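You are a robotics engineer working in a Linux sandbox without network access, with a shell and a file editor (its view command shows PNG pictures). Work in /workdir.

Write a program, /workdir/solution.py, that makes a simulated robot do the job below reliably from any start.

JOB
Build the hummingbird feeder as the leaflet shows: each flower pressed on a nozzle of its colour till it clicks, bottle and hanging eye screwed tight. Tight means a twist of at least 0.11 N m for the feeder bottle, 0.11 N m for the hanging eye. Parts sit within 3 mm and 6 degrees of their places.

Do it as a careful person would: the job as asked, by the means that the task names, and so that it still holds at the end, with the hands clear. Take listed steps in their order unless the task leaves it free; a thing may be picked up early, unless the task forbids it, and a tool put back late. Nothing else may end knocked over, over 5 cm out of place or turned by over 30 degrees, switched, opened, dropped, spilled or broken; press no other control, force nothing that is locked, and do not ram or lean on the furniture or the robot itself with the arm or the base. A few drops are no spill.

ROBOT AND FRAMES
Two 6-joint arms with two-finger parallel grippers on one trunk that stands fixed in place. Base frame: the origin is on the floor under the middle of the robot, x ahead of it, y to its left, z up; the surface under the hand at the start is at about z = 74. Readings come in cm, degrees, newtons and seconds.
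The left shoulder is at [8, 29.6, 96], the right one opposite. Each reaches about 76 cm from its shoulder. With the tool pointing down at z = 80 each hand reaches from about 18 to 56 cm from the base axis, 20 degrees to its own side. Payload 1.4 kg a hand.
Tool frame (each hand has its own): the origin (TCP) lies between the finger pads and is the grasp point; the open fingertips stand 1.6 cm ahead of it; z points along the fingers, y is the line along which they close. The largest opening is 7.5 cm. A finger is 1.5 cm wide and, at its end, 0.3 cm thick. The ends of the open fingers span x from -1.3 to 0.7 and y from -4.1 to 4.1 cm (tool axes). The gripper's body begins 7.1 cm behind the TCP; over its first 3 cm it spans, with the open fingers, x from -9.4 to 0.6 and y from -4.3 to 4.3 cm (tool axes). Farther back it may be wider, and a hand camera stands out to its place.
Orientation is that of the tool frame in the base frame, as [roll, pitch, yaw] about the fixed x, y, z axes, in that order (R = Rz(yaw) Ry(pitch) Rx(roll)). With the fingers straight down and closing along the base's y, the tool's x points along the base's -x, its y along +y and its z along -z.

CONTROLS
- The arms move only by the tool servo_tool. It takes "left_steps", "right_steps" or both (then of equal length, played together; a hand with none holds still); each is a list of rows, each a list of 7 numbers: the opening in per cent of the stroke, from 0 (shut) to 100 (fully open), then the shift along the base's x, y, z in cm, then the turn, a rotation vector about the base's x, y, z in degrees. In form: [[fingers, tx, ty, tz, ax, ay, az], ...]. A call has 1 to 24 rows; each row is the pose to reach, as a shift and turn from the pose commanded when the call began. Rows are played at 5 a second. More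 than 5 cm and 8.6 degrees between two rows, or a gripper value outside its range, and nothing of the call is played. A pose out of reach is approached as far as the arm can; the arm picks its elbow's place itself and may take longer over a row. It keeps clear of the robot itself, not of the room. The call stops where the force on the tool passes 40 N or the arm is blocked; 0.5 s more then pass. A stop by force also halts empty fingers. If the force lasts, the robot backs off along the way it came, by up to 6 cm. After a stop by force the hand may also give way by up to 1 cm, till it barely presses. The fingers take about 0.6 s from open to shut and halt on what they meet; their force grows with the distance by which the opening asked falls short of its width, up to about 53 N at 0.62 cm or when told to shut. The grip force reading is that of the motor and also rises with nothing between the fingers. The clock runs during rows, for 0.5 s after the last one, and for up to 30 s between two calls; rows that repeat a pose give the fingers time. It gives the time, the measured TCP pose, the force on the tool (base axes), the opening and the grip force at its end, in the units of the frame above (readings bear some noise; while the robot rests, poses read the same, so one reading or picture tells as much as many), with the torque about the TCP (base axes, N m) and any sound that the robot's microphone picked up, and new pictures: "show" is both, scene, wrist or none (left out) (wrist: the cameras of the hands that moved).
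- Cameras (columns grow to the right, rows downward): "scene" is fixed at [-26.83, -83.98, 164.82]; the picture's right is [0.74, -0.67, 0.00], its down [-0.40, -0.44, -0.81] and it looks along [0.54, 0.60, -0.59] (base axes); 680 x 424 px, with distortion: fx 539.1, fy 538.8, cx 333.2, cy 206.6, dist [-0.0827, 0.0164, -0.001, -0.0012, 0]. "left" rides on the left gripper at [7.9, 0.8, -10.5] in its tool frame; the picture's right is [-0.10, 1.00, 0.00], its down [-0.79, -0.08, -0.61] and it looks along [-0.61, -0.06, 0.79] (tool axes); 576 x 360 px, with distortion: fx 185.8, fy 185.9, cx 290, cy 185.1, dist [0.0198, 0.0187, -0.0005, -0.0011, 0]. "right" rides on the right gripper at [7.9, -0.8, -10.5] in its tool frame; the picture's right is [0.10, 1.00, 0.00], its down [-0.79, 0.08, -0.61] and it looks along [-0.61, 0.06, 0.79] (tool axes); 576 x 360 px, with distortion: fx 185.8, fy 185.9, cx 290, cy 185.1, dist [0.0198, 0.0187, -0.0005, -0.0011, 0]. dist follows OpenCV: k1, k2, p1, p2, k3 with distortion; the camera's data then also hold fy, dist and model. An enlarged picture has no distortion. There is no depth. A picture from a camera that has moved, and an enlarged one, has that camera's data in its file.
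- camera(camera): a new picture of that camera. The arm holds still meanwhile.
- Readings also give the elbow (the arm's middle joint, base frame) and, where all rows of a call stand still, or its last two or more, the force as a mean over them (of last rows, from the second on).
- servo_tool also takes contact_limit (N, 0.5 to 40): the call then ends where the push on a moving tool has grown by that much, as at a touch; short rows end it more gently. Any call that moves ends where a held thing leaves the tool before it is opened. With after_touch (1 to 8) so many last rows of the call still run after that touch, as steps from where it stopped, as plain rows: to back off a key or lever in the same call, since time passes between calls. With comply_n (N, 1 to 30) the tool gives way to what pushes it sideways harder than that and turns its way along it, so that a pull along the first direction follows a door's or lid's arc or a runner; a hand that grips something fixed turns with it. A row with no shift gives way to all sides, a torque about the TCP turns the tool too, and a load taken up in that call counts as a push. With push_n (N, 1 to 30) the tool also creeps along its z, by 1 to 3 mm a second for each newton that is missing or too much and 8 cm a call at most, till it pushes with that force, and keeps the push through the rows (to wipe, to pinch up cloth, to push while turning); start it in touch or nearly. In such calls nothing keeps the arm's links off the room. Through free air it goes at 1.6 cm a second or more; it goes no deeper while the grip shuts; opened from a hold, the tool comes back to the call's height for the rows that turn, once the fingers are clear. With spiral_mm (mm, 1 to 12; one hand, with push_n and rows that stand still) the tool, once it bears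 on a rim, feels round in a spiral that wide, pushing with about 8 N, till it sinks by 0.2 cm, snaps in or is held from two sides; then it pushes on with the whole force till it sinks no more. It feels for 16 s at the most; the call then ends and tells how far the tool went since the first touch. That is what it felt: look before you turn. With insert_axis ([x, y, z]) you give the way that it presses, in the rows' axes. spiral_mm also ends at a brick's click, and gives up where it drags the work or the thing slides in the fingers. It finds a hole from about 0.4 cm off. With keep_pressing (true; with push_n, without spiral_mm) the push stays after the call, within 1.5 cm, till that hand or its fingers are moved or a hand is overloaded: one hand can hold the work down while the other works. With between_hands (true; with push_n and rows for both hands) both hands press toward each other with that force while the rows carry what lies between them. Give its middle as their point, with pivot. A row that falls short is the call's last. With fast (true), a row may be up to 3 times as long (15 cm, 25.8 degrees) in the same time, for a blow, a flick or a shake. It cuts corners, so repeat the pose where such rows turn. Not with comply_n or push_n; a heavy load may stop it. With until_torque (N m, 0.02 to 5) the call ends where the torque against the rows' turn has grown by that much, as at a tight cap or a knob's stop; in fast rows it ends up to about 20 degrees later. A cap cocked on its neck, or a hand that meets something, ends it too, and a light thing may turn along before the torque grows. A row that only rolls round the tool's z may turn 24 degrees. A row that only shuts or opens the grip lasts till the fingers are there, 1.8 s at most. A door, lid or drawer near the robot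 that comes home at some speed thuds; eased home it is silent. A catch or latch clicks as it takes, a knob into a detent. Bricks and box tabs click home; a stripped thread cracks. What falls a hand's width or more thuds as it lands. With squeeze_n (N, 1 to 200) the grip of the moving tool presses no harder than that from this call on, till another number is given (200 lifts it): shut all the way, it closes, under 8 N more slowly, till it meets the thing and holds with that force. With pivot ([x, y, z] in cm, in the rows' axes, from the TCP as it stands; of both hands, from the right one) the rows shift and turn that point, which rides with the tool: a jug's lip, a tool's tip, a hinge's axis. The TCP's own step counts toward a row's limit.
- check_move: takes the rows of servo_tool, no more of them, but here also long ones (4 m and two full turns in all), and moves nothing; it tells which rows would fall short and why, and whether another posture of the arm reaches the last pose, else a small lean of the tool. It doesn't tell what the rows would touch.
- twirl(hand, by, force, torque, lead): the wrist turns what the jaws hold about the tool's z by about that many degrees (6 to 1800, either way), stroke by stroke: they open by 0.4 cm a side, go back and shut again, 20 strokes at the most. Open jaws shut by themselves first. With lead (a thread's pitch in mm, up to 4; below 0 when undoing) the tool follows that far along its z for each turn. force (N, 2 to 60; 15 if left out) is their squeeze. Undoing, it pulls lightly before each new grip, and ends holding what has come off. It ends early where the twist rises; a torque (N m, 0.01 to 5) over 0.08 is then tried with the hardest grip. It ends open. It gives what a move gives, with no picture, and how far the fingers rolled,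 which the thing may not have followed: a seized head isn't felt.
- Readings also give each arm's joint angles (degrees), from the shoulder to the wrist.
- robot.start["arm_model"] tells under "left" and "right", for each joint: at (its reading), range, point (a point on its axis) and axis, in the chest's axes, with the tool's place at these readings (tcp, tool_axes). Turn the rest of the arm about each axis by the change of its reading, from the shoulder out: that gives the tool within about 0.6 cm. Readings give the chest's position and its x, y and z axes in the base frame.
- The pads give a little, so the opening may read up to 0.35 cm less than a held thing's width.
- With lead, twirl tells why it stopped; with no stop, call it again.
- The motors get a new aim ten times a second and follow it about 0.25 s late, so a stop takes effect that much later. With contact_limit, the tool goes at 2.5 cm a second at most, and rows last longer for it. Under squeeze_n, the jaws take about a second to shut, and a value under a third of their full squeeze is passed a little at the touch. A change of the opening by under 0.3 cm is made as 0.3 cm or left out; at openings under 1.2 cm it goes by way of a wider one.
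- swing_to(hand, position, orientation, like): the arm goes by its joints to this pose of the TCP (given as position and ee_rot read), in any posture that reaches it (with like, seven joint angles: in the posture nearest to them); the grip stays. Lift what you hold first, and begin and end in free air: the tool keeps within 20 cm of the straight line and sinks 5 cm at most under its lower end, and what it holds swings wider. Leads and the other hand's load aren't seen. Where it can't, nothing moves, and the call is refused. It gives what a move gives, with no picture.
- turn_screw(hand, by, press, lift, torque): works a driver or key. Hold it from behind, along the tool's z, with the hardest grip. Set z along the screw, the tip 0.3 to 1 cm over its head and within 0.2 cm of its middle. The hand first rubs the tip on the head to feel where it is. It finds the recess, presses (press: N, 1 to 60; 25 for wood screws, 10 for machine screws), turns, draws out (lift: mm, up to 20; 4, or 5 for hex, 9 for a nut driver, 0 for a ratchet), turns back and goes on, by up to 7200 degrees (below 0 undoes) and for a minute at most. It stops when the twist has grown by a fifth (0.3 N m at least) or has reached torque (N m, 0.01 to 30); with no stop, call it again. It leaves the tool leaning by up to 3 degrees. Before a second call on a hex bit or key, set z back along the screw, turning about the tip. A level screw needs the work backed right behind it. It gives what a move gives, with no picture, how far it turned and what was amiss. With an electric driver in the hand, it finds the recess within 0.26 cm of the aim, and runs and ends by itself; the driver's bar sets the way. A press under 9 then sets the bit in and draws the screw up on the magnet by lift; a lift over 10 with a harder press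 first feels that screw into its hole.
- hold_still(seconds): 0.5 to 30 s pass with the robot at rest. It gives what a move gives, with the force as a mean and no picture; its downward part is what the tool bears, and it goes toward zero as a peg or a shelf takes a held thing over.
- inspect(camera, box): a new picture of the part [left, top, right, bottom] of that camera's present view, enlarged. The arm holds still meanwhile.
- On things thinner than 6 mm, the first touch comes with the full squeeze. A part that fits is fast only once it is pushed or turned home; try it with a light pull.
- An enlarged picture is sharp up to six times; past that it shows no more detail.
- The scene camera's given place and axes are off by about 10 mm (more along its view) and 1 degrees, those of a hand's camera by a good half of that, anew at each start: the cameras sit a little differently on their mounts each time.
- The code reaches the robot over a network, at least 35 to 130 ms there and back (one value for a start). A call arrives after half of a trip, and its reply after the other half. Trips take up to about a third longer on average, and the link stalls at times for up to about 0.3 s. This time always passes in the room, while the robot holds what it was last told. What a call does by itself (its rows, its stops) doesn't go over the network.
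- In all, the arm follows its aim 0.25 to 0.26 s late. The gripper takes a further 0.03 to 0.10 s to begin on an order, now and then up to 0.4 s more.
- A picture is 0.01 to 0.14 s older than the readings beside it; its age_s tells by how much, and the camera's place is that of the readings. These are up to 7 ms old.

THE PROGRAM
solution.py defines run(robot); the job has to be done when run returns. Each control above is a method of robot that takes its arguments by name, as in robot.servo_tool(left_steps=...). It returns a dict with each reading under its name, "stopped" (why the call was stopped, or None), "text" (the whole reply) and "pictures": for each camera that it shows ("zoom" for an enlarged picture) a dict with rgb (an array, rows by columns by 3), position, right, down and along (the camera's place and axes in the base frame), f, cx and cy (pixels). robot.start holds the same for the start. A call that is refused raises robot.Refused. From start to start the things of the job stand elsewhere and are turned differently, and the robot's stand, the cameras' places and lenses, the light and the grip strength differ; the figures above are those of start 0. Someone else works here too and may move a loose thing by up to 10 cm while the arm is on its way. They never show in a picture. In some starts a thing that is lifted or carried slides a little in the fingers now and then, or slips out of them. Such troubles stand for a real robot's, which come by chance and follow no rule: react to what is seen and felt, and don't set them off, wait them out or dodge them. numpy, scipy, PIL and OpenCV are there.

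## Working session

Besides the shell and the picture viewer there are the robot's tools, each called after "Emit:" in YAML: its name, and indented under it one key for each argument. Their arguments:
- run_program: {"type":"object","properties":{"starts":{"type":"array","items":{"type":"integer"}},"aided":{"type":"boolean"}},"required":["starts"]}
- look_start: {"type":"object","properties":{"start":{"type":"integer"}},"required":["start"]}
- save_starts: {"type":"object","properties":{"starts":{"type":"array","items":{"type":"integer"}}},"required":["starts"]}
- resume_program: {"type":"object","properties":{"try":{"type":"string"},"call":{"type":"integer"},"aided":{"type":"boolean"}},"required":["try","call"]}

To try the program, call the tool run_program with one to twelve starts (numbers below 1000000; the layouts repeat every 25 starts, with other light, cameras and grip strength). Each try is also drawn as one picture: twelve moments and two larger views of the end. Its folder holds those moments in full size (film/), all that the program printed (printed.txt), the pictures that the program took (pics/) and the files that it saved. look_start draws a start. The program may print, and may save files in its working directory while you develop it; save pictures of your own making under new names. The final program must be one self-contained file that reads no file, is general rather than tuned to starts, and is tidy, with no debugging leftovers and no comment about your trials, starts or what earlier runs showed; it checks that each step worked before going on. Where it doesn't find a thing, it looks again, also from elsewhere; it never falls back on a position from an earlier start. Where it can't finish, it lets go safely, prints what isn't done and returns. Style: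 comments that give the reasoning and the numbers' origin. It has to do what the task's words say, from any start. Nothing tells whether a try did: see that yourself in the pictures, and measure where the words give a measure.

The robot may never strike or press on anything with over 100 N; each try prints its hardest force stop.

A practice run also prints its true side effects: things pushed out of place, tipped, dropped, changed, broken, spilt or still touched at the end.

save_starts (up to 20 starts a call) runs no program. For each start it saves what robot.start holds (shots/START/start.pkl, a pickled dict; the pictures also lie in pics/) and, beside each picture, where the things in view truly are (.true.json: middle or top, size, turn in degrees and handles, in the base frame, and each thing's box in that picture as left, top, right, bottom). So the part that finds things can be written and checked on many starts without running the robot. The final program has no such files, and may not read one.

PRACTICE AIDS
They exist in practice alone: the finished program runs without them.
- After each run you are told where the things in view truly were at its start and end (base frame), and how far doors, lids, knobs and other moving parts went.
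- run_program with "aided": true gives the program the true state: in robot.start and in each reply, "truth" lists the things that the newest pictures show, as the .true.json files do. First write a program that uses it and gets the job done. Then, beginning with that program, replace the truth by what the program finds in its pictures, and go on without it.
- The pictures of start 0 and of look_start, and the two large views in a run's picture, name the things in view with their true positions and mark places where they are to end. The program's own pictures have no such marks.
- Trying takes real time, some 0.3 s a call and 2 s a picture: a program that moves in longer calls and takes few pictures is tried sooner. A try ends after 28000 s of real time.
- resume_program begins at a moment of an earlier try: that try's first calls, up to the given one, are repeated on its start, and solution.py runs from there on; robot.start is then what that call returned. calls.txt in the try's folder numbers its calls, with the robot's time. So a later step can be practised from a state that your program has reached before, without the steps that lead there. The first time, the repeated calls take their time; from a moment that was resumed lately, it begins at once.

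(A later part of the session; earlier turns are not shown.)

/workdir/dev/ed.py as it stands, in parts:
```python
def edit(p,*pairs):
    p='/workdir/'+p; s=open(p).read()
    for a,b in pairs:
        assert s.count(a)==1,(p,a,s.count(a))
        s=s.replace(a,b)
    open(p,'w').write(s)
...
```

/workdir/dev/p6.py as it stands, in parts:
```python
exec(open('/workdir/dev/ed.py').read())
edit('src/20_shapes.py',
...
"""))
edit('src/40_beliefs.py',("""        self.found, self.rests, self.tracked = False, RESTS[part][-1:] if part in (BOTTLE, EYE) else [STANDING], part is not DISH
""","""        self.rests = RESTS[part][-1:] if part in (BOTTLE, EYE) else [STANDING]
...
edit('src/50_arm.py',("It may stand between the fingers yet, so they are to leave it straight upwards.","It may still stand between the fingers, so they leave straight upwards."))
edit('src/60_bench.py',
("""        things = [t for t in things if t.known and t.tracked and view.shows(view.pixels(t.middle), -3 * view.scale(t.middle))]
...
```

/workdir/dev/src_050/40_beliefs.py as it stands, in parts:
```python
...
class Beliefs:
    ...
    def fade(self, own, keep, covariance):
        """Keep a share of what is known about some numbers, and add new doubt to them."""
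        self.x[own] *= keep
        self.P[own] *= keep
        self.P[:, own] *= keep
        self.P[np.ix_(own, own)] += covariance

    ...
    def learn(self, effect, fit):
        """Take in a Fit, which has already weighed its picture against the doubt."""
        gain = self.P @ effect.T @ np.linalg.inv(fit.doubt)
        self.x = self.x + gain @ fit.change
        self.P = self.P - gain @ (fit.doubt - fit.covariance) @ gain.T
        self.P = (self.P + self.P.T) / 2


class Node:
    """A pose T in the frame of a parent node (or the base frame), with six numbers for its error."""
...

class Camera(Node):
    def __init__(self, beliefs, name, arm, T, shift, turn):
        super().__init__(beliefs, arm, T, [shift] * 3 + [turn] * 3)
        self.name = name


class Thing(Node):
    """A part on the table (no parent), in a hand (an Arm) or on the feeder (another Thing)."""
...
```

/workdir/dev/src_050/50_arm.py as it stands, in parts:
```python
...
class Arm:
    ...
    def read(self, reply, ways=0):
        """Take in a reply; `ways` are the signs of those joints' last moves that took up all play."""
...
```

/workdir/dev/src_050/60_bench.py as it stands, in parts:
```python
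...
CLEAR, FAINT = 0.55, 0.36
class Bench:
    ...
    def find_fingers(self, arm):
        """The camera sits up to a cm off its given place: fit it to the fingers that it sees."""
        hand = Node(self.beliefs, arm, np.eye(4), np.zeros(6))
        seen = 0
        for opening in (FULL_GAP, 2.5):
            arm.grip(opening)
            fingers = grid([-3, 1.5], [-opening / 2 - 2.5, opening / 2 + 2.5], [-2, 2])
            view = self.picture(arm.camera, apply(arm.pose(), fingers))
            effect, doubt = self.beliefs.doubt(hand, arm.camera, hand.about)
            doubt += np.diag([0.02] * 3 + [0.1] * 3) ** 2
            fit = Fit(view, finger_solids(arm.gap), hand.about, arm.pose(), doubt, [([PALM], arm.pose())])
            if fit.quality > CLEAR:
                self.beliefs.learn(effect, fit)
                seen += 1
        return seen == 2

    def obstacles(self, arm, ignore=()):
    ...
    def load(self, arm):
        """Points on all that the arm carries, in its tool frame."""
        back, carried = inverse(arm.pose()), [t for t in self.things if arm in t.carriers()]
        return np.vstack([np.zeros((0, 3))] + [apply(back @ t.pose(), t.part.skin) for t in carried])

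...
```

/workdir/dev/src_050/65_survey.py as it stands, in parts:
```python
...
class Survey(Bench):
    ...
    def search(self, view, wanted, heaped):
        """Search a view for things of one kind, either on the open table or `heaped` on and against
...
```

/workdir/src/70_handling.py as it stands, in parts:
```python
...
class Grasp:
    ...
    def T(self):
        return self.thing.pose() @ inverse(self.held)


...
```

```bash
cd /workdir; cat > /tmp/e.py <<'E'
exec(open('/workdir/dev/ed.py').read())
edit('src/40_beliefs.py',('''class Camera(Node):
    def __init__(self, beliefs, name, arm, T, shift, turn):
        super().__init__(beliefs, arm, T, [shift] * 3 + [turn] * 3)
''','''class Camera(Node):
    """A camera that sits off its given pose T by about `shift` (twice that along its view) and `turn`."""

    def __init__(self, beliefs, name, arm, T, shift, turn):
        super().__init__(beliefs, arm, T, [shift] * 3 + [turn] * 3)
        beliefs.fade(self.own[:3], 1, 3 * shift ** 2 * np.outer(T[:3, 2], T[:3, 2]))
'''))
edit('src/60_bench.py',('''        """The camera sits up to a cm off its given place: fit it to the fingers that it sees."""
        hand = Node(self.beliefs, arm, np.eye(4), np.zeros(6))
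        seen = 0
''','''        """Fit the hand's camera to the fingers that it sees; false, with nothing learnt, if they do not fit."""
        hand = Node(self.beliefs, arm, np.eye(4), np.zeros(6))
        before, qualities = (self.beliefs.x.copy(), self.beliefs.P.copy()), []
'''),('''            if fit.quality > CLEAR:
                self.beliefs.learn(effect, fit)
                seen += 1
        return seen == 2
''','''            qualities.append(fit.quality)
            if fit.quality > CLEAR:
                self.beliefs.learn(effect, fit)
        # A fit that has only one of the two fingers right gets a little over a half.
        if min(qualities) > CLEAR and max(qualities) > 0.7:
            return True
        self.beliefs.x, self.beliefs.P = before
        return False
'''))
E
python3 /tmp/e.py; grep -h "fingers n" runs/05[3-5]_*/log.txt | awk '{print $5}' | tr '\n' ' '; echo; dev/rg 055_start12 48 70 230
```

```text
q0.94 q0.73 q0.89 q0.66 q0.91 q0.70 q0.93 q0.60 q0.83 q0.98 q0.85 q0.63 q0.92 q0.76 q0.95 q0.56 q0.94 q0.72 q0.90 q0.69 q0.90 q0.71 q0.93 q0.63 q0.81 q0.98 q0.85 q0.63 q0.86 q0.72 q0.86 q0.62 q0.80 q0.74 q0.83 q0.80 q0.86 q0.91 q0.90 q0.61 q0.42 q0.28 q0.56 q0.29 q0.50 q0.30 q0.53 q0.28 q0.58 q0.37 q0.52 q0.08 q0.53 q0.30 q0.57 q0.11 q0.50 q0.04 q0.52 q0.10 q0.56 q0.11 q0.53 q0.08 q0.53 q0.08 q0.57 q0.13 q0.52 q0.05 q0.53 q0.08 q0.55 q0.12 q0.52 q0.08 q0.53 q0.10 q0.55 q0.16 q0.49 q0.03 q0.54 q0.12 q0.58 q0.11 q0.53 q0.05 q0.53 q0.11 q0.58 q0.11 q0.52 q0.02 q0.52 q0.07 q0.57 q0.10 q0.51 q0.06 q0.54 q0.08 q0.55 q0.12 q0.52 q0.05 q0.52 q0.12 q0.57 q0.10 q0.50 q0.04 q0.52 q0.12 q0.57 q0.09 q0.51 q0.03 q0.53 q0.08 q0.56 q0.11 q0.52 q0.03 q0.88 q0.70 q0.87 q0.70 q0.89 q0.79 q0.87 q0.96 q0.93 q0.72 q0.91 q0.66 
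   [48] r n7 at[ 33.74 -34.09  77.05] off[ 0.24 -0.43  0.45] F[0.3, -0.7, 1.6] T[-0.01, 0.03, 0.05] g2.96  
   [49] r n7 at[ 33.64 -33.97  76.  ] off[ 0.18 -0.36  0.8 ] F[-1.6, -1.2, 5.1] T[0.02, 0.01, 0.05] g2.96  
   [50] r n5 at[ 33.64 -33.96  75.96] off[ 0.15 -0.38  1.05] F[-4.3, -0.6, 6.2] T[0.1, -0.05, 0.04] g2.96  
   [51] r n2 at[ 33.52 -33.96  76.1 ] off[-0.01 -0.22 -0.2 ] F[1.7, -0.2, -1.4] T[-0.02, 0.01, 0.01] g2.96  
   [52] r n3 at[ 33.52 -33.93  76.1 ] off[-0.01 -0.19 -0.2 ] F[0.7, -0.7, -0.5] T[0.0, 0.02, 0.05] g4.14  
   [53] r n5 at[ 33.63 -33.91  79.12] off[-0.4  -0.11 -0.58] F[0.0, -0.3, -2.2] T[0.0, -0.04, 0.01] g4.14  
      fit[54] right yellow flower n157 q0.69 s1.7 d[-0.18  0.04  0.23  0.    0.03  0.08] sd[0.63 0.64 0.13] -> [0.04 0.01 0.07]
  [54] set_down right   
  [54] pick right basin slant20 tilt20 at[56 -4 79]
   [55] r n21 at[54.05 -5.32 87.11] off[ 0.16 -0.37  0.27] F[-11.9, -6.8, -2.5] T[0.06, -0.07, -0.03] g4.64  
      fit[56] right basin n474 q0.75 s1.4 d[ 0.8   0.53  0.04 -0.2   0.12 -0.  ] sd[0.98 0.53 0.2 ] -> [0.01 0.01 0.02]
      fit[56] right cover n162 q0.86 s0.7 d[-0.03 -0.07  0.07  0.12 -0.01  0.13] sd[0.16 0.16 0.15] -> [0.02 0.12 0.08]
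      fit[56] right white flower n88 q0.90 s0.3 d[-0.   -0.01  0.02  0.03 -0.03 -0.05] sd[0.07 0.11 0.1 ] -> [0.05 0.1  0.08]
      fit[56] right white flower n81 q0.73 s0.6 d[ 0.02 -0.    0.05  0.06 -0.03 -0.  ] sd[0.09 0.16 0.11] -> [0.05 0.16 0.08]
      fit[56] right white flower n84 q0.79 s0.7 d[ 0.02 -0.    0.05  0.03 -0.08  0.04] sd[0.1  0.14 0.11] -> [0.08 0.13 0.09]
      fit[56] right yellow flower n83 q0.61 s0.7 d[ 0.04 -0.    0.05  0.04 -0.05  0.04] sd[0.11 0.2  0.12] -> [0.09 0.2  0.09]
   [57] r n3 at[55.42 -4.46 82.1 ] off[ 0.18 -0.35  0.17] F[7.9, 3.8, 0.8] T[-0.1, 0.08, -0.08] g4.64  
      fit[58] right basin n458 q0.75 s3.1 d[ 0.8   0.54 -0.03 -0.02  0.12  0.  ] sd[0.3  0.18 0.12] -> [0.01 0.01 0.01]
   [59] r n9 at[55.1  -4.75 82.44] off[ 0.41 -0.33  1.04] F[-11.6, -6.6, -1.4] T[0.06, -0.06, 0.05] g4.64  
   [60] servo_tool stopped in row 6 (right hand): the force on the tool passed its limit at 40 N (the readings are from after the stop); the commanded pose is now the measured one {}
  [60] recover 
      fit[61] right basin n410 q0.82 s5.8 d[ 0.76  0.21 -0.25 -0.29  0.23 -0.11] sd[0.14 0.11 0.11] -> [0.01 0.01 0.02]
      fit[61] right white flower n79 q0.25 s0.5 d[ 0.07 -0.01 -0.03 -0.03 -0.   -0.06] sd[0.17 0.14 0.14] -> [0.11 0.14 0.08]
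      fit[61] right white flower n74 q0.66 s3.8 d[ 0.72  0.03 -0.36 -0.36 -0.07 -0.61] sd[0.22 0.19 0.2 ] -> [0.07 0.19 0.07]
      fit[61] right white flower n0 q0.00 s0.0 d[0. 0. 0. 0. 0. 0.] sd[0.11 0.17 0.11] -> 0
      fit[61] right yellow flower n69 q0.48 s0.3 d[-0.01 -0.   -0.02  0.02  0.03 -0.04] sd[0.13 0.23 0.12] -> [0.1  0.22 0.07]
      fit[61] right basin n411 q0.80 s2.1 d[ 0.18  0.12 -0.19 -0.05  0.29 -0.01] sd[10.01 10.01  0.1 ] -> [0.01 0.01 0.02]
      fit[61] right white flower n80 q0.80 s0.2 d[-0.01 -0.02  0.01  0.03 -0.01 -1.25] sd[10.01 10.01  0.08] -> [0.08 0.17 0.07]
  [61] pick right basin slant-20 tilt20 at[56 -4 79]
   [62] servo_tool stopped in row 8 (right hand): the force on the tool passed its limit at 40 N (the readings are from after the stop); the commanded pose is now the measured one {}
  [62] recover 
      fit[63] right basin n410 q0.03 s0.6 d[ 0.05  0.09  0.02  0.09 -0.01  0.02] sd[0.2  0.17 0.13] -> [0.11 0.06 0.08]
      fit[63] right hood n128 q0.08 s1.7 d[ 0.23 -0.03  0.23 -0.28 -0.21  0.1 ] sd[0.22 0.18 0.18] -> [0.11 0.11 0.08]
      fit[63] right white flower n89 q0.10 s0.7 d[-0.11  0.07  0.01  0.04  0.06  0.6 ] sd[0.22 0.23 0.18] -> [0.13 0.17 0.13]
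      fit[63] right white flower n83 q0.09 s1.1 d[-0.03  0.14  0.21  0.28 -0.09  0.16] sd[0.23 0.2  0.22] -> [0.15 0.16 0.12]
      fit[63] right basin n400 q0.83 s7.7 d[-1.03 -0.17  1.04  0.3  -1.18  0.02] sd[10.01 10.01  0.14] -> [0.02 0.01 0.03]
      fit[63] right hood n145 q0.95 s1.8 d[-0.28  0.3   0.23 -0.21 -0.1  -0.04] sd[10.01 10.01  0.13] -> [0.06 0.08 0.06]
      fit[63] right white flower n82 q0.79 s0.4 d[-0.07 -0.08  0.05  0.08 -0.04  0.13] sd[10.02 10.01  0.13] -> [0.2  0.26 0.13]
      fit[63] right white flower n86 q0.84 s0.5 d[-0.08 -0.11  0.05  0.09 -0.02 -0.17] sd[10.01 10.01  0.11] -> [0.1  0.15 0.1 ]
  [63] pick right basin slant30 tilt30 at[57 -3 79]
   [64] r n7 at[55.4  -3.98 87.97] off[ 0.28 -0.44 -0.29] F[12.8, 6.1, 1.6] T[-0.02, 0.15, -0.01] g4.64  
      fit[65] right basin n425 q0.01 s0.3 d[ 0.23  0.13  0.03  0.06 -0.06 -0.  ] sd[1.37 0.77 0.14] -> [0.16 0.09 0.12]
      fit[65] right hood n79 q0.02 s0.5 d[ 0.63  0.37 -0.01  0.02 -0.    0.  ] sd[1.37 0.77 0.18] -> [0.32 0.12 0.17]
      fit[65] right white flower n89 q0.06 s1.1 d[-1.5  -0.83 -0.02 -0.03  0.02  0.09] sd[1.37 0.78 0.18] -> [0.22 0.22 0.17]
      fit[65] right white flower n0 q0.00 s0.0 d[0. 0. 0. 0. 0. 0.] sd[1.37 0.78 0.24] -> 0
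      fit[65] right white flower n82 q0.35 s2.6 d[-2.69 -1.8  -0.29 -0.32  0.13 -0.65] sd[1.39 0.82 0.22] -> [0.23 0.3  0.17]
      fit[65] right yellow flower n76 q0.03 s0.5 d[ 0.52  0.23 -0.06 -0.06  0.01 -0.04] sd[1.38 0.79 0.29] -> [0.41 0.39 0.19]
      fit[66] right basin n357 q0.01 s1.3 d[-1.67 -0.98  0.   -0.03  0.    0.01] sd[1.37 0.77 0.14] -> [0.04 0.03 0.14]
      fit[67] right basin n394 q0.01 s1.0 d[-1.28 -0.73 -0.01 -0.    0.    0.  ] sd[1.37 0.77 0.14] -> [0.14 0.05 0.14]
  [67] recover 
      fit[68] right hood n74 q0.01 s0.2 d[ 0.21  0.11  0.    0.   -0.    0.  ] sd[1.37 0.77 0.18] -> [0.18 0.15 0.17]
      fit[68] right white flower n87 q0.09 s1.3 d[-0.69 -0.61 -0.12 -0.17  0.02 -0.01] sd[1.37 0.78 0.18] -> [0.15 0.21 0.15]
      fit[68] right white flower n0 q0.00 s0.0 d[0. 0. 0. 0. 0. 0.] sd[1.37 0.78 0.24] -> 0
      fit[68] right white flower n83 q0.13 s2.2 d[ 2.89  1.4  -0.   -0.03 -0.04 -0.15] sd[1.39 0.82 0.22] -> [0.35 0.35 0.18]
      fit[68] right yellow flower n76 q0.00 s0.0 d[-0. -0. -0. -0.  0.  0.] sd[1.38 0.79 0.29] -> [1.38 0.79 0.29]
      fit[68] right white flower n87 q0.29 s0.4 d[-0.05 -0.18 -0.02 -0.05 -0.01  6.35] sd[10.1  10.03  0.16] -> [0.07 0.15 0.15]
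      fit[68] right white flower n87 q0.29 s0.2 d[-0.39 -0.19 -0.03 -0.05  0.01  1.6 ] sd[10.1  10.04  0.17] -> [0.16 0.23 0.17]
      fit[69] scene hood n154 q0.03 s0.1 d[-0.   -0.02 -0.   -0.01 -0.    0.  ] sd[0.27 0.27 0.24] -> [0.2  0.2  0.24]
      fit[69] scene bottle n179 q0.89 s1.3 d[ 0.16  0.15 -0.32  0.02 -0.03 -0.05] sd[0.13 0.12 0.25] -> [0.08 0.08 0.17]
      fit[69] scene ant cup n139 q0.82 s0.6 d[-0.06 -0.08  0.07  0.02 -0.01  0.01] sd[0.12 0.21 0.24] -> [0.1  0.19 0.22]
      fit[69] scene yellow flower n92 q0.89 s1.6 d[ 0.2  -0.01  0.03  0.01  0.    0.01] sd[0.16 0.2  0.24] -> [0.08 0.16 0.24]
      fit[69] scene hanging eye n59 q0.94 s0.2 d[-0.    0.01 -0.01 -0.06 -0.01 -0.  ] sd[0.12 0.18 0.24] -> [0.12 0.17 0.24]
      fit[69] scene hood n155 q0.96 s0.3 d[-0.06 -0.07  0.08 -0.03  0.   -0.  ] sd[10.   10.01  0.24] -> [0.14 0.15 0.2 ]
      fit[69] scene dish n144 q0.47 s0.1 d[ 0.01 -0.    0.01 -0.01  0.01 -0.  ] sd[10.01 10.01  0.24] -> [0.18 0.13 0.23]
      fit[70] scene hood n110 q0.98 s0.4 d[-0.01  0.01  0.01  0.04  0.   -0.  ] sd[0.17 0.19 0.24] -> [0.13 0.17 0.21]
      fit[70] scene cover n268 q0.83 s0.7 d[-0.05 -0.19  0.12  0.06 -0.03 -0.05] sd[0.11 0.34 0.23] -> [0.09 0.28 0.2 ]
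      fit[70] scene ant cup n160 q0.86 s0.7 d[-0.07 -0.12  0.15  0.05 -0.04 -0.  ] sd[0.12 0.2  0.23] -> [0.1  0.18 0.2 ]
      fit[70] scene yellow flower n71 q0.91 s0.6 d[ 0.02 -0.02  0.04  0.01 -0.   -0.02] sd[0.1  0.17 0.24] -> [0.08 0.16 0.23]
      fit[70] scene hanging eye n69 q0.93 s0.1 d[ 0.    0.   -0.01 -0.06 -0.04 -0.03] sd[0.12 0.17 0.24] -> [0.11 0.17 0.23]
      fit[70] scene white flower n86 q0.12 s2.9 d[ 3.78  2.19  0.02  0.    0.01 -0.95] sd[1.34 0.82 0.23] -> [0.16 0.32 0.23]
      fit[70] scene white flower n66 q0.29 s2.0 d[-1.84 -0.66  0.01 -0.    0.01 -1.66] sd[1.35 0.85 0.23] -> [0.16 0.32 0.23]
      fit[70] scene yellow flower n0 q0.00 s0.0 d[0. 0. 0. 0. 0. 0.] sd[0.1  0.38 0.23] -> 0
      fit[70] scene white flower n0 q0.00 s0.0 d[0. 0. 0. 0. 0. 0.] sd[0.14 0.37 0.23] -> 0
      fit[70] scene basin n486 q0.89 s0.7 d[ 0.06  0.11 -0.1  -0.14 -0.02 -0.  ] sd[10.01 10.01  0.23] -> [0.06 0.1  0.09]
  [70] pick right basin slant-20 tilt20 at[56 -4 79]
```

```bash
cd /workdir; dev/rg 055_start22 440 500 200 | head -120
```

```text
      fit[440] right hood n237 q0.92 s0.8 d[ 0.01  0.07 -0.07  0.03 -0.03  0.  ] sd[0.32 0.16 0.12] -> [0.01 0.01 0.02]
   [441] r n8 at[61.8  -6.1  80.62] off[ 0.04 -0.34  0.43] F[-5.6, -3.2, -0.2] T[0.03, 0.03, 0.08] g4.22  
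   [442] r n8 at[61.64 -6.06 80.39] off[-0.12 -0.29  0.2 ] F[-3.5, -2.1, 0.3] T[-0.02, 0.1, 0.06] g4.22  
   [443] r n8 at[62.69 -5.48 77.61] off[ 0.01 -0.24  0.62] F[-8.6, -4.1, 1.6] T[0.0, -0.01, 0.07] g4.22  
   [444] r n3 at[62.71 -5.46 77.62] off[ 0.03 -0.22  0.63] F[-6.3, -3.3, 0.5] T[-0.04, 0.05, 0.05] g2.65 {'squeeze_n': 40} 
  [444] close_on right hood slant38 tilt38 at[63 -6 77] gap 2.65
   [445] r n5 at[61.43 -5.92 80.12] off[ 0.05  0.03 -0.92] F[5.4, 1.2, -1.1] T[0.02, -0.04, 0.01] g2.65  
      fit[446] right hood n221 q0.82 s0.5 d[ 0.04  0.02 -0.07 -0.05 -0.02  0.  ] sd[0.15 0.11 0.16] -> [0.01 0.01 0.01]
   [447] r n24 at[ 29.21  -6.7  100.31] off[ 0.1   0.06 -0.13] F[3.3, 0.8, 1.1] T[-0.06, 0.01, 0.05] g2.65  
  [447] carry right  q[ 42 -12 114  38   1   0] tilt39 slid[ 0.   -0.    0.07  0.04 -0.   -0.04]
      fit[448] right hood n221 q0.80 s0.1 d[ 0.01  0.01 -0.01 -0.    0.06  0.  ] sd[0.13 0.12 0.16] -> [0.01 0.01 0.01]
      fit[449] right hood n171 q0.82 s0.5 d[ 0.   -0.02 -0.01 -0.02  0.02  0.  ] sd[0.06 0.05 0.05] -> [0.02 0.02 0.03]
      fit[449] right bottle n24 q0.88 s1.7 d[-0.29 -0.13 -0.22 -0.05  0.14  0.  ] sd[0.24 0.22 0.19] -> [0.09 0.1  0.13]
      fit[450] scene basin n60 q0.88 s0.8 d[-0.01 -0.04  0.02  0.04  0.06  0.  ] sd[0.09 0.28 0.21] -> [0.06 0.25 0.2 ]
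      fit[450] scene hood n0 q0.00 s0.0 d[0. 0. 0. 0. 0. 0.] sd[0.14 0.3  0.2 ] -> 0
      fit[450] scene bottle n0 q0.00 s0.0 d[0. 0. 0. 0. 0. 0.] sd[0.09 0.28 0.21] -> 0
   [451] r n8 at[29.1  -6.96 97.04] off[ 0.04 -0.11  0.37] F[-0.1, -1.2, 1.6] T[-0.01, 0.04, 0.04] g2.65  
   [452] r n8 at[29.12 -6.83 97.45] off[-0.04 -0.04  0.6 ] F[-0.2, -0.8, 1.1] T[-0.05, 0.06, 0.03] g2.65  
   [453] r n8 at[29.2  -6.9  97.46] off[ 0.04 -0.11  0.64] F[0.9, -0.5, 1.1] T[-0.01, 0.05, 0.09] g2.65  
      fit[454] right hood n225 q0.76 s0.2 d[-0.    0.01  0.   -0.04 -0.02  0.  ] sd[0.05 0.05 0.05] -> [0.01 0.01 0.01]
      fit[455] right hood n170 q0.80 s0.4 d[ 0.   -0.01 -0.01 -0.01 -0.01  0.  ] sd[0.05 0.05 0.05] -> [0.02 0.02 0.03]
      fit[455] right bottle n0 q0.00 s0.0 d[0. 0. 0. 0. 0. 0.] sd[0.13 0.13 0.15] -> 0
      fit[456] scene basin n61 q0.67 s0.2 d[-0.   -0.01  0.    0.03  0.01  0.  ] sd[0.09 0.28 0.21] -> [0.06 0.25 0.19]
      fit[456] scene hood n0 q0.00 s0.0 d[0. 0. 0. 0. 0. 0.] sd[0.14 0.3  0.21] -> 0
      fit[456] scene bottle n0 q0.00 s0.0 d[0. 0. 0. 0. 0. 0.] sd[0.09 0.28 0.21] -> 0
  [456] align right    off[-0.01 -0.04  5.15] err[-0.22 -0.09 -0.  ] tilt0
   [457] r n10 at[29.97 -6.07 97.11] off[0.85 0.76 2.  ] F[0.8, 0.9, 6.3] T[-0.14, 0.09, 0.04] g2.65  
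   [458] r n7 at[30.42 -5.62 97.19] off[1.31 1.19 2.7 ] F[0.1, 0.9, 7.0] T[-0.08, 0.08, 0.0] g2.65  
  [458] slip_on right    False off[1.46 1.45 4.94] F[0.1, 0.9, 7.0] 
   [459] r n8 at[29.04 -6.8  99.7 ] off[-0.06  0.05 -0.47] F[-0.1, 0.3, -3.4] T[0.02, -0.08, -0.02] g2.65  
      fit[460] right hood n224 q0.76 s0.1 d[-0.01  0.    0.01 -0.1   0.17 -0.  ] sd[0.12 0.12 0.16] -> [0.01 0.01 0.01]
      fit[461] right hood n171 q0.78 s0.5 d[ 0.01 -0.01 -0.01 -0.03  0.01  0.  ] sd[0.06 0.05 0.05] -> [0.02 0.02 0.03]
      fit[461] right bottle n0 q0.00 s0.0 d[0. 0. 0. 0. 0. 0.] sd[0.27 0.27 0.17] -> 0
      fit[462] scene basin n61 q0.85 s0.2 d[ 0.03  0.02  0.01 -0.05  0.04 -0.  ] sd[0.24 0.36 0.21] -> [0.06 0.28 0.21]
      fit[462] scene hood n0 q0.00 s0.0 d[0. 0. 0. 0. 0. 0.] sd[0.15 0.3  0.21] -> 0
      fit[462] scene bottle n0 q0.00 s0.0 d[0. 0. 0. 0. 0. 0.] sd[0.1  0.29 0.21] -> 0
   [463] r n8 at[29.3  -6.83 97.4 ] off[ 0.13 -0.04  0.61] F[-0.2, -0.5, 1.7] T[-0.02, 0.03, 0.08] g2.65  
      fit[464] right hood n223 q0.79 s0.2 d[-0.    0.    0.01  0.   -0.01  0.  ] sd[0.05 0.05 0.05] -> [0.01 0.01 0.01]
      fit[465] right hood n170 q0.78 s0.4 d[ 0.   -0.01 -0.01 -0.02 -0.01  0.  ] sd[0.05 0.05 0.05] -> [0.02 0.02 0.03]
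      fit[465] right bottle n0 q0.00 s0.0 d[0. 0. 0. 0. 0. 0.] sd[0.16 0.17 0.16] -> 0
      fit[466] scene basin n61 q0.75 s0.1 d[ 0.   -0.    0.   -0.03 -0.    0.  ] sd[0.09 0.29 0.21] -> [0.06 0.26 0.2 ]
      fit[466] scene hood n0 q0.00 s0.0 d[0. 0. 0. 0. 0. 0.] sd[0.15 0.3  0.21] -> 0
      fit[466] scene bottle n0 q0.00 s0.0 d[0. 0. 0. 0. 0. 0.] sd[0.1  0.28 0.21] -> 0
  [466] align right    off[ 0.05 -0.    5.09] err[-0.35 -0.04  0.04] tilt0
   [467] r n10 at[30.13 -5.97 97.1 ] off[0.98 0.85 2.  ] F[0.8, 0.2, 6.5] T[-0.05, 0.09, -0.01] g2.65  
   [468] r n7 at[30.48 -5.64 97.16] off[1.37 1.18 2.7 ] F[1.3, 0.7, 7.4] T[-0.09, 0.13, -0.05] g2.65  
  [468] slip_on right    False off[1.51 1.41 4.92] F[1.3, 0.7, 7.4] 
   [469] r n8 at[29.05 -6.92 99.45] off[-0.12 -0.12 -0.75] F[0.7, -0.7, -3.7] T[0.07, -0.02, 0.04] g2.65  
      fit[470] right hood n222 q0.78 s0.1 d[-0.01  0.    0.01 -0.07  0.13 -0.  ] sd[0.12 0.12 0.16] -> [0.01 0.01 0.01]
      fit[471] right hood n169 q0.78 s0.4 d[-0.   -0.01 -0.01 -0.05 -0.02  0.  ] sd[0.06 0.05 0.05] -> [0.02 0.02 0.03]
      fit[471] right bottle n0 q0.00 s0.0 d[0. 0. 0. 0. 0. 0.] sd[0.28 0.28 0.17] -> 0
      fit[472] scene basin n60 q0.82 s0.2 d[ 0.02  0.02 -0.    0.05 -0.01 -0.  ] sd[0.24 0.36 0.21] -> [0.06 0.28 0.21]
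      fit[472] scene hood n0 q0.00 s0.0 d[0. 0. 0. 0. 0. 0.] sd[0.16 0.3  0.21] -> 0
      fit[472] scene bottle n0 q0.00 s0.0 d[0. 0. 0. 0. 0. 0.] sd[0.11 0.29 0.21] -> 0
   [473] r n8 at[29.19 -6.72 97.32] off[ 0.11 -0.09  0.63] F[-0.8, 0.0, 1.7] T[-0.07, 0.04, 0.01] g2.65  
      fit[474] right hood n221 q0.78 s0.2 d[ 0.    0.01  0.    0.02  0.02 -0.  ] sd[0.05 0.05 0.05] -> [0.01 0.01 0.01]
      fit[475] right hood n170 q0.78 s0.4 d[ 0.01 -0.01 -0.01 -0.01 -0.02  0.  ] sd[0.05 0.05 0.05] -> [0.02 0.02 0.03]
      fit[475] right bottle n0 q0.00 s0.0 d[0. 0. 0. 0. 0. 0.] sd[0.16 0.18 0.17] -> 0
      fit[476] scene basin n60 q0.70 s0.2 d[-0.01  0.01  0.01 -0.01  0.02 -0.  ] sd[0.1  0.3  0.21] -> [0.06 0.26 0.2 ]
      fit[476] scene hood n0 q0.00 s0.0 d[0. 0. 0. 0. 0. 0.] sd[0.15 0.3  0.21] -> 0
      fit[476] scene bottle n0 q0.00 s0.0 d[0. 0. 0. 0. 0. 0.] sd[0.1  0.29 0.21] -> 0
  [476] align right    off[-0.07  0.1   5.01] err[-0.36 -0.14  0.06] tilt0
   [477] r n10 at[29.98 -5.84 97.12] off[0.92 0.79 2.09] F[0.4, -0.6, 8.1] T[-0.09, 0.15, 0.05] g2.65  
   [478] r n7 at[30.46 -5.35 97.21] off[1.41 1.27 2.82] F[0.7, 1.0, 7.6] T[-0.14, 0.1, 0.03] g2.65  
  [478] slip_on right    False off[1.45 1.71 4.97] F[0.7, 1.0, 7.6] 
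   [479] r n8 at[29.22 -6.8  99.57] off[-0.22  0.24 -0.68] F[-0.3, 0.6, -2.9] T[0.06, -0.04, -0.03] g2.65  
      fit[480] right hood n220 q0.78 s0.1 d[-0.01  0.    0.   -0.1   0.2  -0.  ] sd[0.12 0.12 0.16] -> [0.01 0.01 0.01]
      fit[481] right hood n171 q0.78 s0.4 d[ 0.   -0.01 -0.01 -0.04 -0.03  0.  ] sd[0.06 0.05 0.05] -> [0.02 0.02 0.03]
      fit[481] right bottle n0 q0.00 s0.0 d[0. 0. 0. 0. 0. 0.] sd[0.28 0.29 0.17] -> 0
      fit[482] scene basin n60 q0.82 s0.3 d[ 0.06  0.05 -0.    0.01  0.   -0.  ] sd[0.24 0.37 0.22] -> [0.06 0.28 0.21]
      fit[482] scene hood n0 q0.00 s0.0 d[0. 0. 0. 0. 0. 0.] sd[0.16 0.3  0.21] -> 0
      fit[482] scene bottle n0 q0.00 s0.0 d[0. 0. 0. 0. 0. 0.] sd[0.11 0.29 0.21] -> 0
   [483] r n8 at[29.43 -6.89 97.27] off[ 0.17 -0.02  0.54] F[1.2, -0.5, 1.8] T[-0.05, 0.05, 0.03] g2.65  
   [484] r n8 at[29.37 -6.88 97.41] off[ 0.13 -0.    0.66] F[0.8, -0.6, 1.7] T[-0.03, 0.05, 0.06] g2.65  
      fit[485] right hood n220 q0.78 s0.2 d[-0.    0.    0.01 -0.01 -0.    0.  ] sd[0.05 0.05 0.05] -> [0.01 0.01 0.01]
      fit[486] right hood n170 q0.80 s0.4 d[ 0.01 -0.01 -0.01 -0.03 -0.02  0.  ] sd[0.05 0.05 0.05] -> [0.02 0.02 0.02]
      fit[486] right bottle n0 q0.00 s0.0 d[0. 0. 0. 0. 0. 0.] sd[0.17 0.18 0.17] -> 0
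      fit[487] scene basin n60 q0.80 s0.2 d[-0.02  0.03  0.02 -0.03  0.    0.  ] sd[0.1  0.3  0.22] -> [0.06 0.27 0.2 ]
      fit[487] scene hood n0 q0.00 s0.0 d[0. 0. 0. 0. 0. 0.] sd[0.15 0.3  0.22] -> 0
      fit[487] scene bottle n0 q0.00 s0.0 d[0. 0. 0. 0. 0. 0.] sd[0.1  0.29 0.21] -> 0
  [487] align right    off[ 0.06 -0.1   5.11] err[-0.34 -0.14 -0.04] tilt0
   [488] r n10 at[30.17 -6.11 97.09] off[0.97 0.78 2.03] F[1.8, -0.6, 5.8] T[-0.13, 0.06, 0.04] g2.65  
   [489] r n7 at[30.64 -5.68 97.17] off[1.47 1.25 2.74] F[1.0, 0.1, 8.3] T[-0.09, 0.07, 0.04] g2.65  
  [489] slip_on right    False off[1.6  1.33 4.93] F[1.0, 0.1, 8.3] 
   [490] r n8 at[29.17 -6.89 99.61] off[-0.05 -0.2  -0.61] F[1.5, -0.6, -4.7] T[0.06, -0.03, 0.05] g2.65  
      fit[491] right hood n220 q0.80 s0.1 d[-0.01  0.    0.01 -0.04  0.09  0.  ] sd[0.12 0.12 0.16] -> [0.01 0.01 0.01]
      fit[492] right hood n169 q0.81 s0.5 d[ 0.   -0.01 -0.01 -0.03 -0.01  0.  ] sd[0.06 0.05 0.05] -> [0.02 0.02 0.03]
      fit[492] right bottle n0 q0.00 s0.0 d[0. 0. 0. 0. 0. 0.] sd[0.28 0.29 0.18] -> 0
      fit[493] scene basin n60 q0.83 s0.2 d[ 0.01  0.02  0.01 -0.04  0.08 -0.  ] sd[0.24 0.37 0.22] -> [0.06 0.29 0.22]
      fit[493] scene hood n0 q0.00 s0.0 d[0. 0. 0. 0. 0. 0.] sd[0.16 0.3  0.21] -> 0
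      fit[493] scene bottle n0 q0.00 s0.0 d[0. 0. 0. 0. 0. 0.] sd[0.11 0.3  0.21] -> 0
   [494] r n8 at[29.12 -6.82 97.17] off[ 0.08 -0.04  0.45] F[0.5, -0.3, 0.3] T[-0.03, 0.01, 0.04] g2.65  
      fit[495] right hood n221 q0.79 s0.2 d[-0.    0.01  0.    0.01  0.   -0.  ] sd[0.05 0.05 0.05] -> [0.01 0.01 0.01]
      fit[496] right hood n169 q0.80 s0.4 d[ 0.01 -0.01 -0.01 -0.02 -0.02  0.  ] sd[0.05 0.05 0.05] -> [0.02 0.02 0.02]
      fit[496] right bottle n0 q0.00 s0.0 d[0. 0. 0. 0. 0. 0.] sd[0.17 0.19 0.17] -> 0
      fit[497] scene basin n59 q0.81 s0.1 d[-0.01  0.02  0.01  0.01  0.01 -0.  ] sd[0.1  0.3  0.22] -> [0.06 0.27 0.2 ]
      fit[497] scene hood n0 q0.00 s0.0 d[0. 0. 0. 0. 0. 0.] sd[0.15 0.3  0.22] -> 0
      fit[497] scene bottle n0 q0.00 s0.0 d[0. 0. 0. 0. 0. 0.] sd[0.1  0.29 0.21] -> 0
  [497] align right    off[-0.24 -0.08  4.87] err[-0.31 -0.01  0.02] tilt0
   [498] r n10 at[29.1  -6.84 95.68] off[ 0.03 -0.04  0.52] F[-0.9, -0.2, 1.3] T[-0.02, 0.11, -0.06] g2.65  
   [499] r n12 at[29.17 -6.76 92.43] off[0.22 0.12 0.88] F[0.0, 0.1, 4.3] T[-0.05, 0.14, 0.0] g2.65  
   [500] r n5 at[29.27 -6.67 92.37] off[0.32 0.21 1.16] F[-0.1, -0.9, 4.2] T[-0.04, 0.15, -0.01] g2.65  
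  [500] slip_on right    True off[-0.04  0.1   0.07] F[-0.1, -0.9, 4.2] 
```

```bash
cd /workdir; cat > /tmp/a.py <<'E'
import pickle,glob,re,numpy as np
np.set_printoptions(precision=1,suppress=True,linewidth=200)
for d in sorted(glob.glob('runs/0[3-5]*')):
    try: L=open(d+'/log.txt').read(); lags=pickle.load(open(d+'/lags.pkl','rb'))
    except Exception: continue
    for m in re.finditer(r'\[(\d+)\] servo_tool stopped in row (\d+) \((\w+) hand\): ([^\n]{0,50})',L):
        n=int(m[1]); prev=[k for k in lags if k[0]<n and k[1]==m[3]]
        if prev: print(d[5:],n,m[3],m[4][:30],prev[-1][2],prev[-1][-1])
lags=pickle.load(open('runs/055_start12/lags.pkl','rb'))
for k in lags:
    if 53<k[0]<82: print(k[0],k[1],k[2],k[3],k[-1])
E
python3 /tmp/a.py; cat runs/055_start12/printed.txt | tail -8; ls runs/055_start12
```

```text
030_start77 67 left the held thing left the tool;  [-28.8  46.6  81.5  50.9  -1.1  -1.4] slide
031_start80 6 right the force on the tool passed i [-5.7 67.4 23.9 75.7 -0.9 -1.2] experiment
034_start100 69 left the held thing left the tool;  [-37.3  50.4  76.9  53.   -4.3  -9.2] close_on
038_start126 651 right the force on the tool passed i [ 35.9  17.6  84.9  77.1   1.9 -50.4] stroke
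038_start129 368 right the held thing left the tool;  [-6.  37.9 88.5 64.2 -2.4  0.5] close_on
038_start131 326 left the arm was blocked (hand on s [-53.5  82.7  14.8  82.   -0.2 -17. ] slide
038_start135 622 right the force on the tool passed i [ 41.1  22.4  78.   79.8  -1.  -10.3] stroke
043_start200 280 left the held thing left the tool;  [ 13.9  70.7  71.2 -19.3 -28.1  71.4] slide
043_start232 73 left the held thing left the tool;  [-18.   66.8  81.8 -30.1  -6.6  87.7] experiment
044_start307 90 left the force on the tool passed i [-18.2  51.2 123.9 -53.3  25.4 106.9] slide
044_start325 44 left the force on the tool passed i [ -0.5  74.5  64.4 -19.7   0.9 -90.3] slide
044_start325 60 left the held thing left the tool;  [  1.5  55.9 107.4 -37.5  30.1 -70.9] slide
045_start307 43 left the force on the tool passed i [-21.7  74.3  64.3 -20.1   5.4  94.6] grip
045_start325 239 left the held thing left the tool;  [  1.1  54.4 110.8 -39.6  30.6 -70.9] grip
045_start350 43 left the held thing left the tool;  [  6.2  71.8  67.1 -19.8   1.3  89.6] slide
045_start352 98 left the held thing left the tool;  [   1.4   62.    91.6  -32.6  -24.6 -101.9] grip
045_start352 219 left the held thing left the tool;  [-13.3  63.6  88.5 -33.1 -15.   84.9] grip
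049_start375 273 left the held thing left the tool;  [ -0.2  72.6  66.1 -19.7   0.8 -91.4] slide
049_start382 186 left the held thing left the tool;  [-19.5  74.8  59.7 -16.2  -3.4  89.3] slide
049_start383 85 left the held thing left the tool;  [-20.8  62.5  59.   57.    0.1 -90. ] close_on
049_start383 100 left the held thing left the tool;  [-10.6  62.2  52.6  64.3  -0.4  79.8] slide
049_start383 492 right the held thing left the tool;  [ 14.5  65.1  53.2  59.   -9.2 109.1] close_on
055_start12 60 right the force on the tool passed i [27.5 67.4 32.3 53.   0.9  3.9] settle
055_start12 62 right the force on the tool passed i [27.5 67.4 32.3 53.   0.9  3.9] settle
055_start19 80 left the held thing left the tool;  [-29.6  50.9  73.3  53.2   0.3   0.6] slide
55 right [27.4 59.5 36.9 57.9 -0.1  3.4] [27.8 60.3 36.  58.4  0.3  3.6] travel
57 right [27.6 68.1 31.7 53.8  0.3  3.7] [28.  68.1 32.  53.6  0.5  3.9] travel
59 right [27.5 67.4 32.3 53.   0.9  3.9] [28.  68.6 32.1 53.1  0.4  3.3] settle
64 right [ 28.9  49.4  55.6  38.4  -7.1 -10.5] [ 29.7  48.8  56.   38.2  -8.  -11.1] travel
71 right [  18.    62.7   46.1   57.1   16.3 -107.6] [  16.9   62.5   49.5   55.    18.4 -107.3] travel
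73 right [  17.5   65.7   43.    58.4   18.2 -107.2] [  17.9   66.3   43.8   57.9   18.1 -107.4] settle
74 right [  17.6   65.1   44.8   57.7   18.3 -107.1] [  17.8   65.4   45.5   57.2   18.4 -107.3] settle
75 right [  17.3   63.6   46.3   56.9   18.7 -107.4] [  17.8   64.8   46.2   56.8   18.5 -107.3] settle
76 right [  17.4   63.5   47.    56.5   18.6 -107.4] [  17.8   64.5   46.9   56.4   18.5 -107.3] settle
78 right [  17.4   65.6   43.1   58.5   18.9 -107.1] [  17.9   66.4   43.3   58.3   18.6 -107.3] settle
79 right [  17.4   65.7   43.6   58.5   18.9 -107. ] [  17.9   65.7   44.6   57.6   18.6 -107.3] settle
80 right [  17.4   65.1   44.5   57.7   18.9 -106.8] [  17.9   65.3   45.1   57.3   18.6 -107.3] settle
81 right [  17.5   64.    45.4   57.3   18.9 -106.9] [  17.8   65.    45.6   57.1   18.6 -107.3] settle
END left: [] calls 751 clock 1191.9
stat {'route': [73.0, 6.0], 'servo_tool': [504.0, 2659.0], 'inspect': [153.0, 145.0], 'fit': [1257.0, 67.0], 'camera': [94.0, 80.0]} real 2992

calls.txt
cp_ant_cup.pkl
cp_basin.pkl
cp_bottle.pkl
cp_cover.pkl
cp_finding_the_parts.pkl
cp_hanging_eye.pkl
cp_hood.pkl
cp_white_flower_1.pkl
cp_white_flower_2.pkl
cp_white_flower_3.pkl
cp_yellow_flower_1.pkl
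cp_yellow_flower_2.pkl
cp_yellow_flower_3.pkl
film
film.png
lags.pkl
log.txt
ov
pics
printed.txt
shots.pkl
solution.py
```

```bash
cd /workdir; cat > /tmp/a.py <<'E'
import pickle,glob,re,numpy as np
np.set_printoptions(precision=1,suppress=True,linewidth=200)
for d in sorted(glob.glob('runs/04[7-9]*')+glob.glob('runs/05*')):
    try: L=open(d+'/log.txt').read(); lags=pickle.load(open(d+'/lags.pkl','rb'))
    except Exception: continue
    low=[k for k in lags if k[2][2]<40]
    groups=[]
    for k in low:
        if groups and k[0]-groups[-1][-1][0]<6: groups[-1].append(k)
        else: groups.append([k])
    for g in groups:
        F=[]
        for k in g:
            m=re.search(r'\[%d\] [lr] n\d+ at.*? F\[([^\]]*)\]'%k[0],L)
            if m: F.append(np.linalg.norm(eval(m[1])))
        p=[m for m in re.finditer(r'\[(\d+)\] (pick|draw|pinch)[^\n]*',L) if int(m[1])<=g[0][0]]
        print(d[5:],g[0][0],g[-1][0],g[0][1],'min elbow',round(min(k[2][2] for k in g),1),'maxF',round(max(F or [0])),p[-1][0][:70] if p else '')
E
python3 /tmp/a.py
```

```text
047_start275 192 199 left min elbow 35.2 maxF 9 [190] pick left yellow flower slant-10 tilt10 at[57 44 77]
047_start276 176 176 left min elbow 34.1 maxF 5 [175] pick left yellow flower slant20 tilt20 at[62 35 76]
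047_start277 308 309 left min elbow 38.1 maxF 10 [301] pick left white flower slant44 tilt44 at[70 27 76]
047_start277 349 349 right min elbow 36.2 maxF 11 [346] pick right bottle slant80 tilt22 at[ 54 -24  77]
047_start278 175 185 left min elbow 36.2 maxF 12 [174] pick left yellow flower slant20 tilt20 at[60 24 76]
047_start278 268 268 left min elbow 36.5 maxF 5 [267] pick left white flower slant-20 tilt20 at[62 30 77]
047_start279 52 52 right min elbow 39.9 maxF 15 [50] pick right basin slant0 tilt0 at[51 -5 79]
047_start279 289 295 left min elbow 33.0 maxF 10 [286] pick left white flower slant30 tilt30 at[62  8 76]
047_start280 445 449 right min elbow 36.6 maxF 6 [443] pick right hood slant-0 tilt0 at[ 59 -23  78]
047_start281 154 154 left min elbow 27.3 maxF 5 [153] pick left yellow flower slant-10 tilt10 at[62 23 77]
047_start281 258 258 left min elbow 36.6 maxF 5 [255] pick left white flower slant0 tilt0 at[56 47 76]
047_start282 123 124 right min elbow 38.1 maxF 11 [111] pick right yellow flower slant44 tilt44 at[65 -3 76]
047_start283 58 63 right min elbow 35.6 maxF 9 [55] pick right basin slant30 tilt30 at[60 -3 78]
047_start283 262 262 left min elbow 39.9 maxF 2 [227] pick left yellow flower slant10 tilt10 at[42 32 76]
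047_start284 172 172 left min elbow 27.9 maxF 8 [29] pick left cover slant-0 tilt0 at[38  3 76]
047_start284 231 231 right min elbow 30.9 maxF 7 [29] pick left cover slant-0 tilt0 at[38  3 76]
047_start284 323 323 left min elbow 35.6 maxF 1 [29] pick left cover slant-0 tilt0 at[38  3 76]
047_start284 415 415 right min elbow 27.4 maxF 9 [29] pick left cover slant-0 tilt0 at[38  3 76]
047_start284 433 433 right min elbow 19.2 maxF 2 [29] pick left cover slant-0 tilt0 at[38  3 76]
047_start284 558 558 right min elbow 34.9 maxF 4 [29] pick left cover slant-0 tilt0 at[38  3 76]
047_start284 616 616 left min elbow 34.8 maxF 12 [29] pick left cover slant-0 tilt0 at[38  3 76]
047_start284 709 709 right min elbow 31.8 maxF 8 [29] pick left cover slant-0 tilt0 at[38  3 76]
047_start284 801 801 left min elbow 31.7 maxF 10 [29] pick left cover slant-0 tilt0 at[38  3 76]
047_start284 935 935 left min elbow 35.0 maxF 7 [29] pick left cover slant-0 tilt0 at[38  3 76]
047_start284 994 994 right min elbow 30.8 maxF 4 [29] pick left cover slant-0 tilt0 at[38  3 76]
047_start284 1086 1086 left min elbow 32.6 maxF 7 [29] pick left cover slant-0 tilt0 at[38  3 76]
047_start284 1179 1179 right min elbow 32.1 maxF 6 [29] pick left cover slant-0 tilt0 at[38  3 76]
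047_start284 1313 1313 right min elbow 30.5 maxF 4 [29] pick left cover slant-0 tilt0 at[38  3 76]
047_start284 1371 1371 left min elbow 33.6 maxF 6 [29] pick left cover slant-0 tilt0 at[38  3 76]
047_start284 1464 1464 right min elbow 34.7 maxF 10 [29] pick left cover slant-0 tilt0 at[38  3 76]
047_start284 1556 1556 left min elbow 32.6 maxF 9 [29] pick left cover slant-0 tilt0 at[38  3 76]
047_start284 1689 1689 left min elbow 33.2 maxF 10 [29] pick left cover slant-0 tilt0 at[38  3 76]
047_start285 236 241 left min elbow 35.5 maxF 10 [233] pick left white flower slant30 tilt30 at[66 36 76]
047_start286 60 60 right min elbow 39.9 maxF 3 [52] pick right cover slant-20 tilt20 at[58 -7 76]
047_start286 165 165 left min elbow 34.5 maxF 1 [164] pick left yellow flower slant20 tilt20 at[60 17 76]
047_start286 249 249 left min elbow 39.9 maxF 7 [247] pick left white flower slant-0 tilt0 at[57 24 76]
049_start375 160 165 left min elbow 32.8 maxF 5 [158] pick left yellow flower slant-10 tilt10 at[58 43 77]
049_start376 130 130 left min elbow 37.8 maxF 10 [129] pick left yellow flower slant10 tilt10 at[52  9 76]
049_start376 186 186 left min elbow 30.5 maxF 4 [185] pick left yellow flower slant20 tilt20 at[62 35 76]
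049_start377 340 341 left min elbow 38.4 maxF 16 [332] pick left white flower slant44 tilt44 at[70 27 76]
049_start377 387 387 right min elbow 37.4 maxF 7 [384] pick right bottle slant80 tilt22 at[ 54 -24  77]
049_start378 176 184 left min elbow 37.0 maxF 15 [175] pick left yellow flower slant20 tilt20 at[61 25 76]
049_start378 257 257 left min elbow 38.9 maxF 10 [256] pick left white flower slant-20 tilt20 at[62 32 77]
049_start380 430 436 right min elbow 37.0 maxF 6 [428] pick right hood slant0 tilt0 at[ 58 -24  78]
049_start381 281 281 left min elbow 39.1 maxF 14 [280] pick left white flower slant0 tilt0 at[55 47 77]
049_start382 125 125 right min elbow 39.1 maxF 1 [115] pick right yellow flower slant44 tilt44 at[65 -3 76]
049_start384 179 180 right min elbow 36.7 maxF 7 [169] pick right yellow flower slant38 tilt38 at[64 -6 76]
049_start385 300 303 left min elbow 36.5 maxF 10 [294] pick left white flower slant30 tilt30 at[66 35 76]
049_start386 149 158 left min elbow 34.7 maxF 9 [148] pick left yellow flower slant20 tilt20 at[60 18 76]
053_start22 148 159 right min elbow 26.4 maxF 10 [146] pick right hanging eye slant-76 tilt30 at[ 58 -20  76]
055_start12 55 59 right min elbow 31.7 maxF 14 [54] pick right basin slant20 tilt20 at[56 -4 79]
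055_start12 486 486 right min elbow 36.8 maxF 14 [485] pick right hood slant0 tilt0 at[ 58 -26  78]
055_start14 227 227 left min elbow 37.9 maxF 14 [226] pick left white flower slant20 tilt20 at[57  4 76]
055_start19 301 302 right min elbow 32.3 maxF 10 [291] pick right white flower slant48 tilt48 at[68 -6 76]
```

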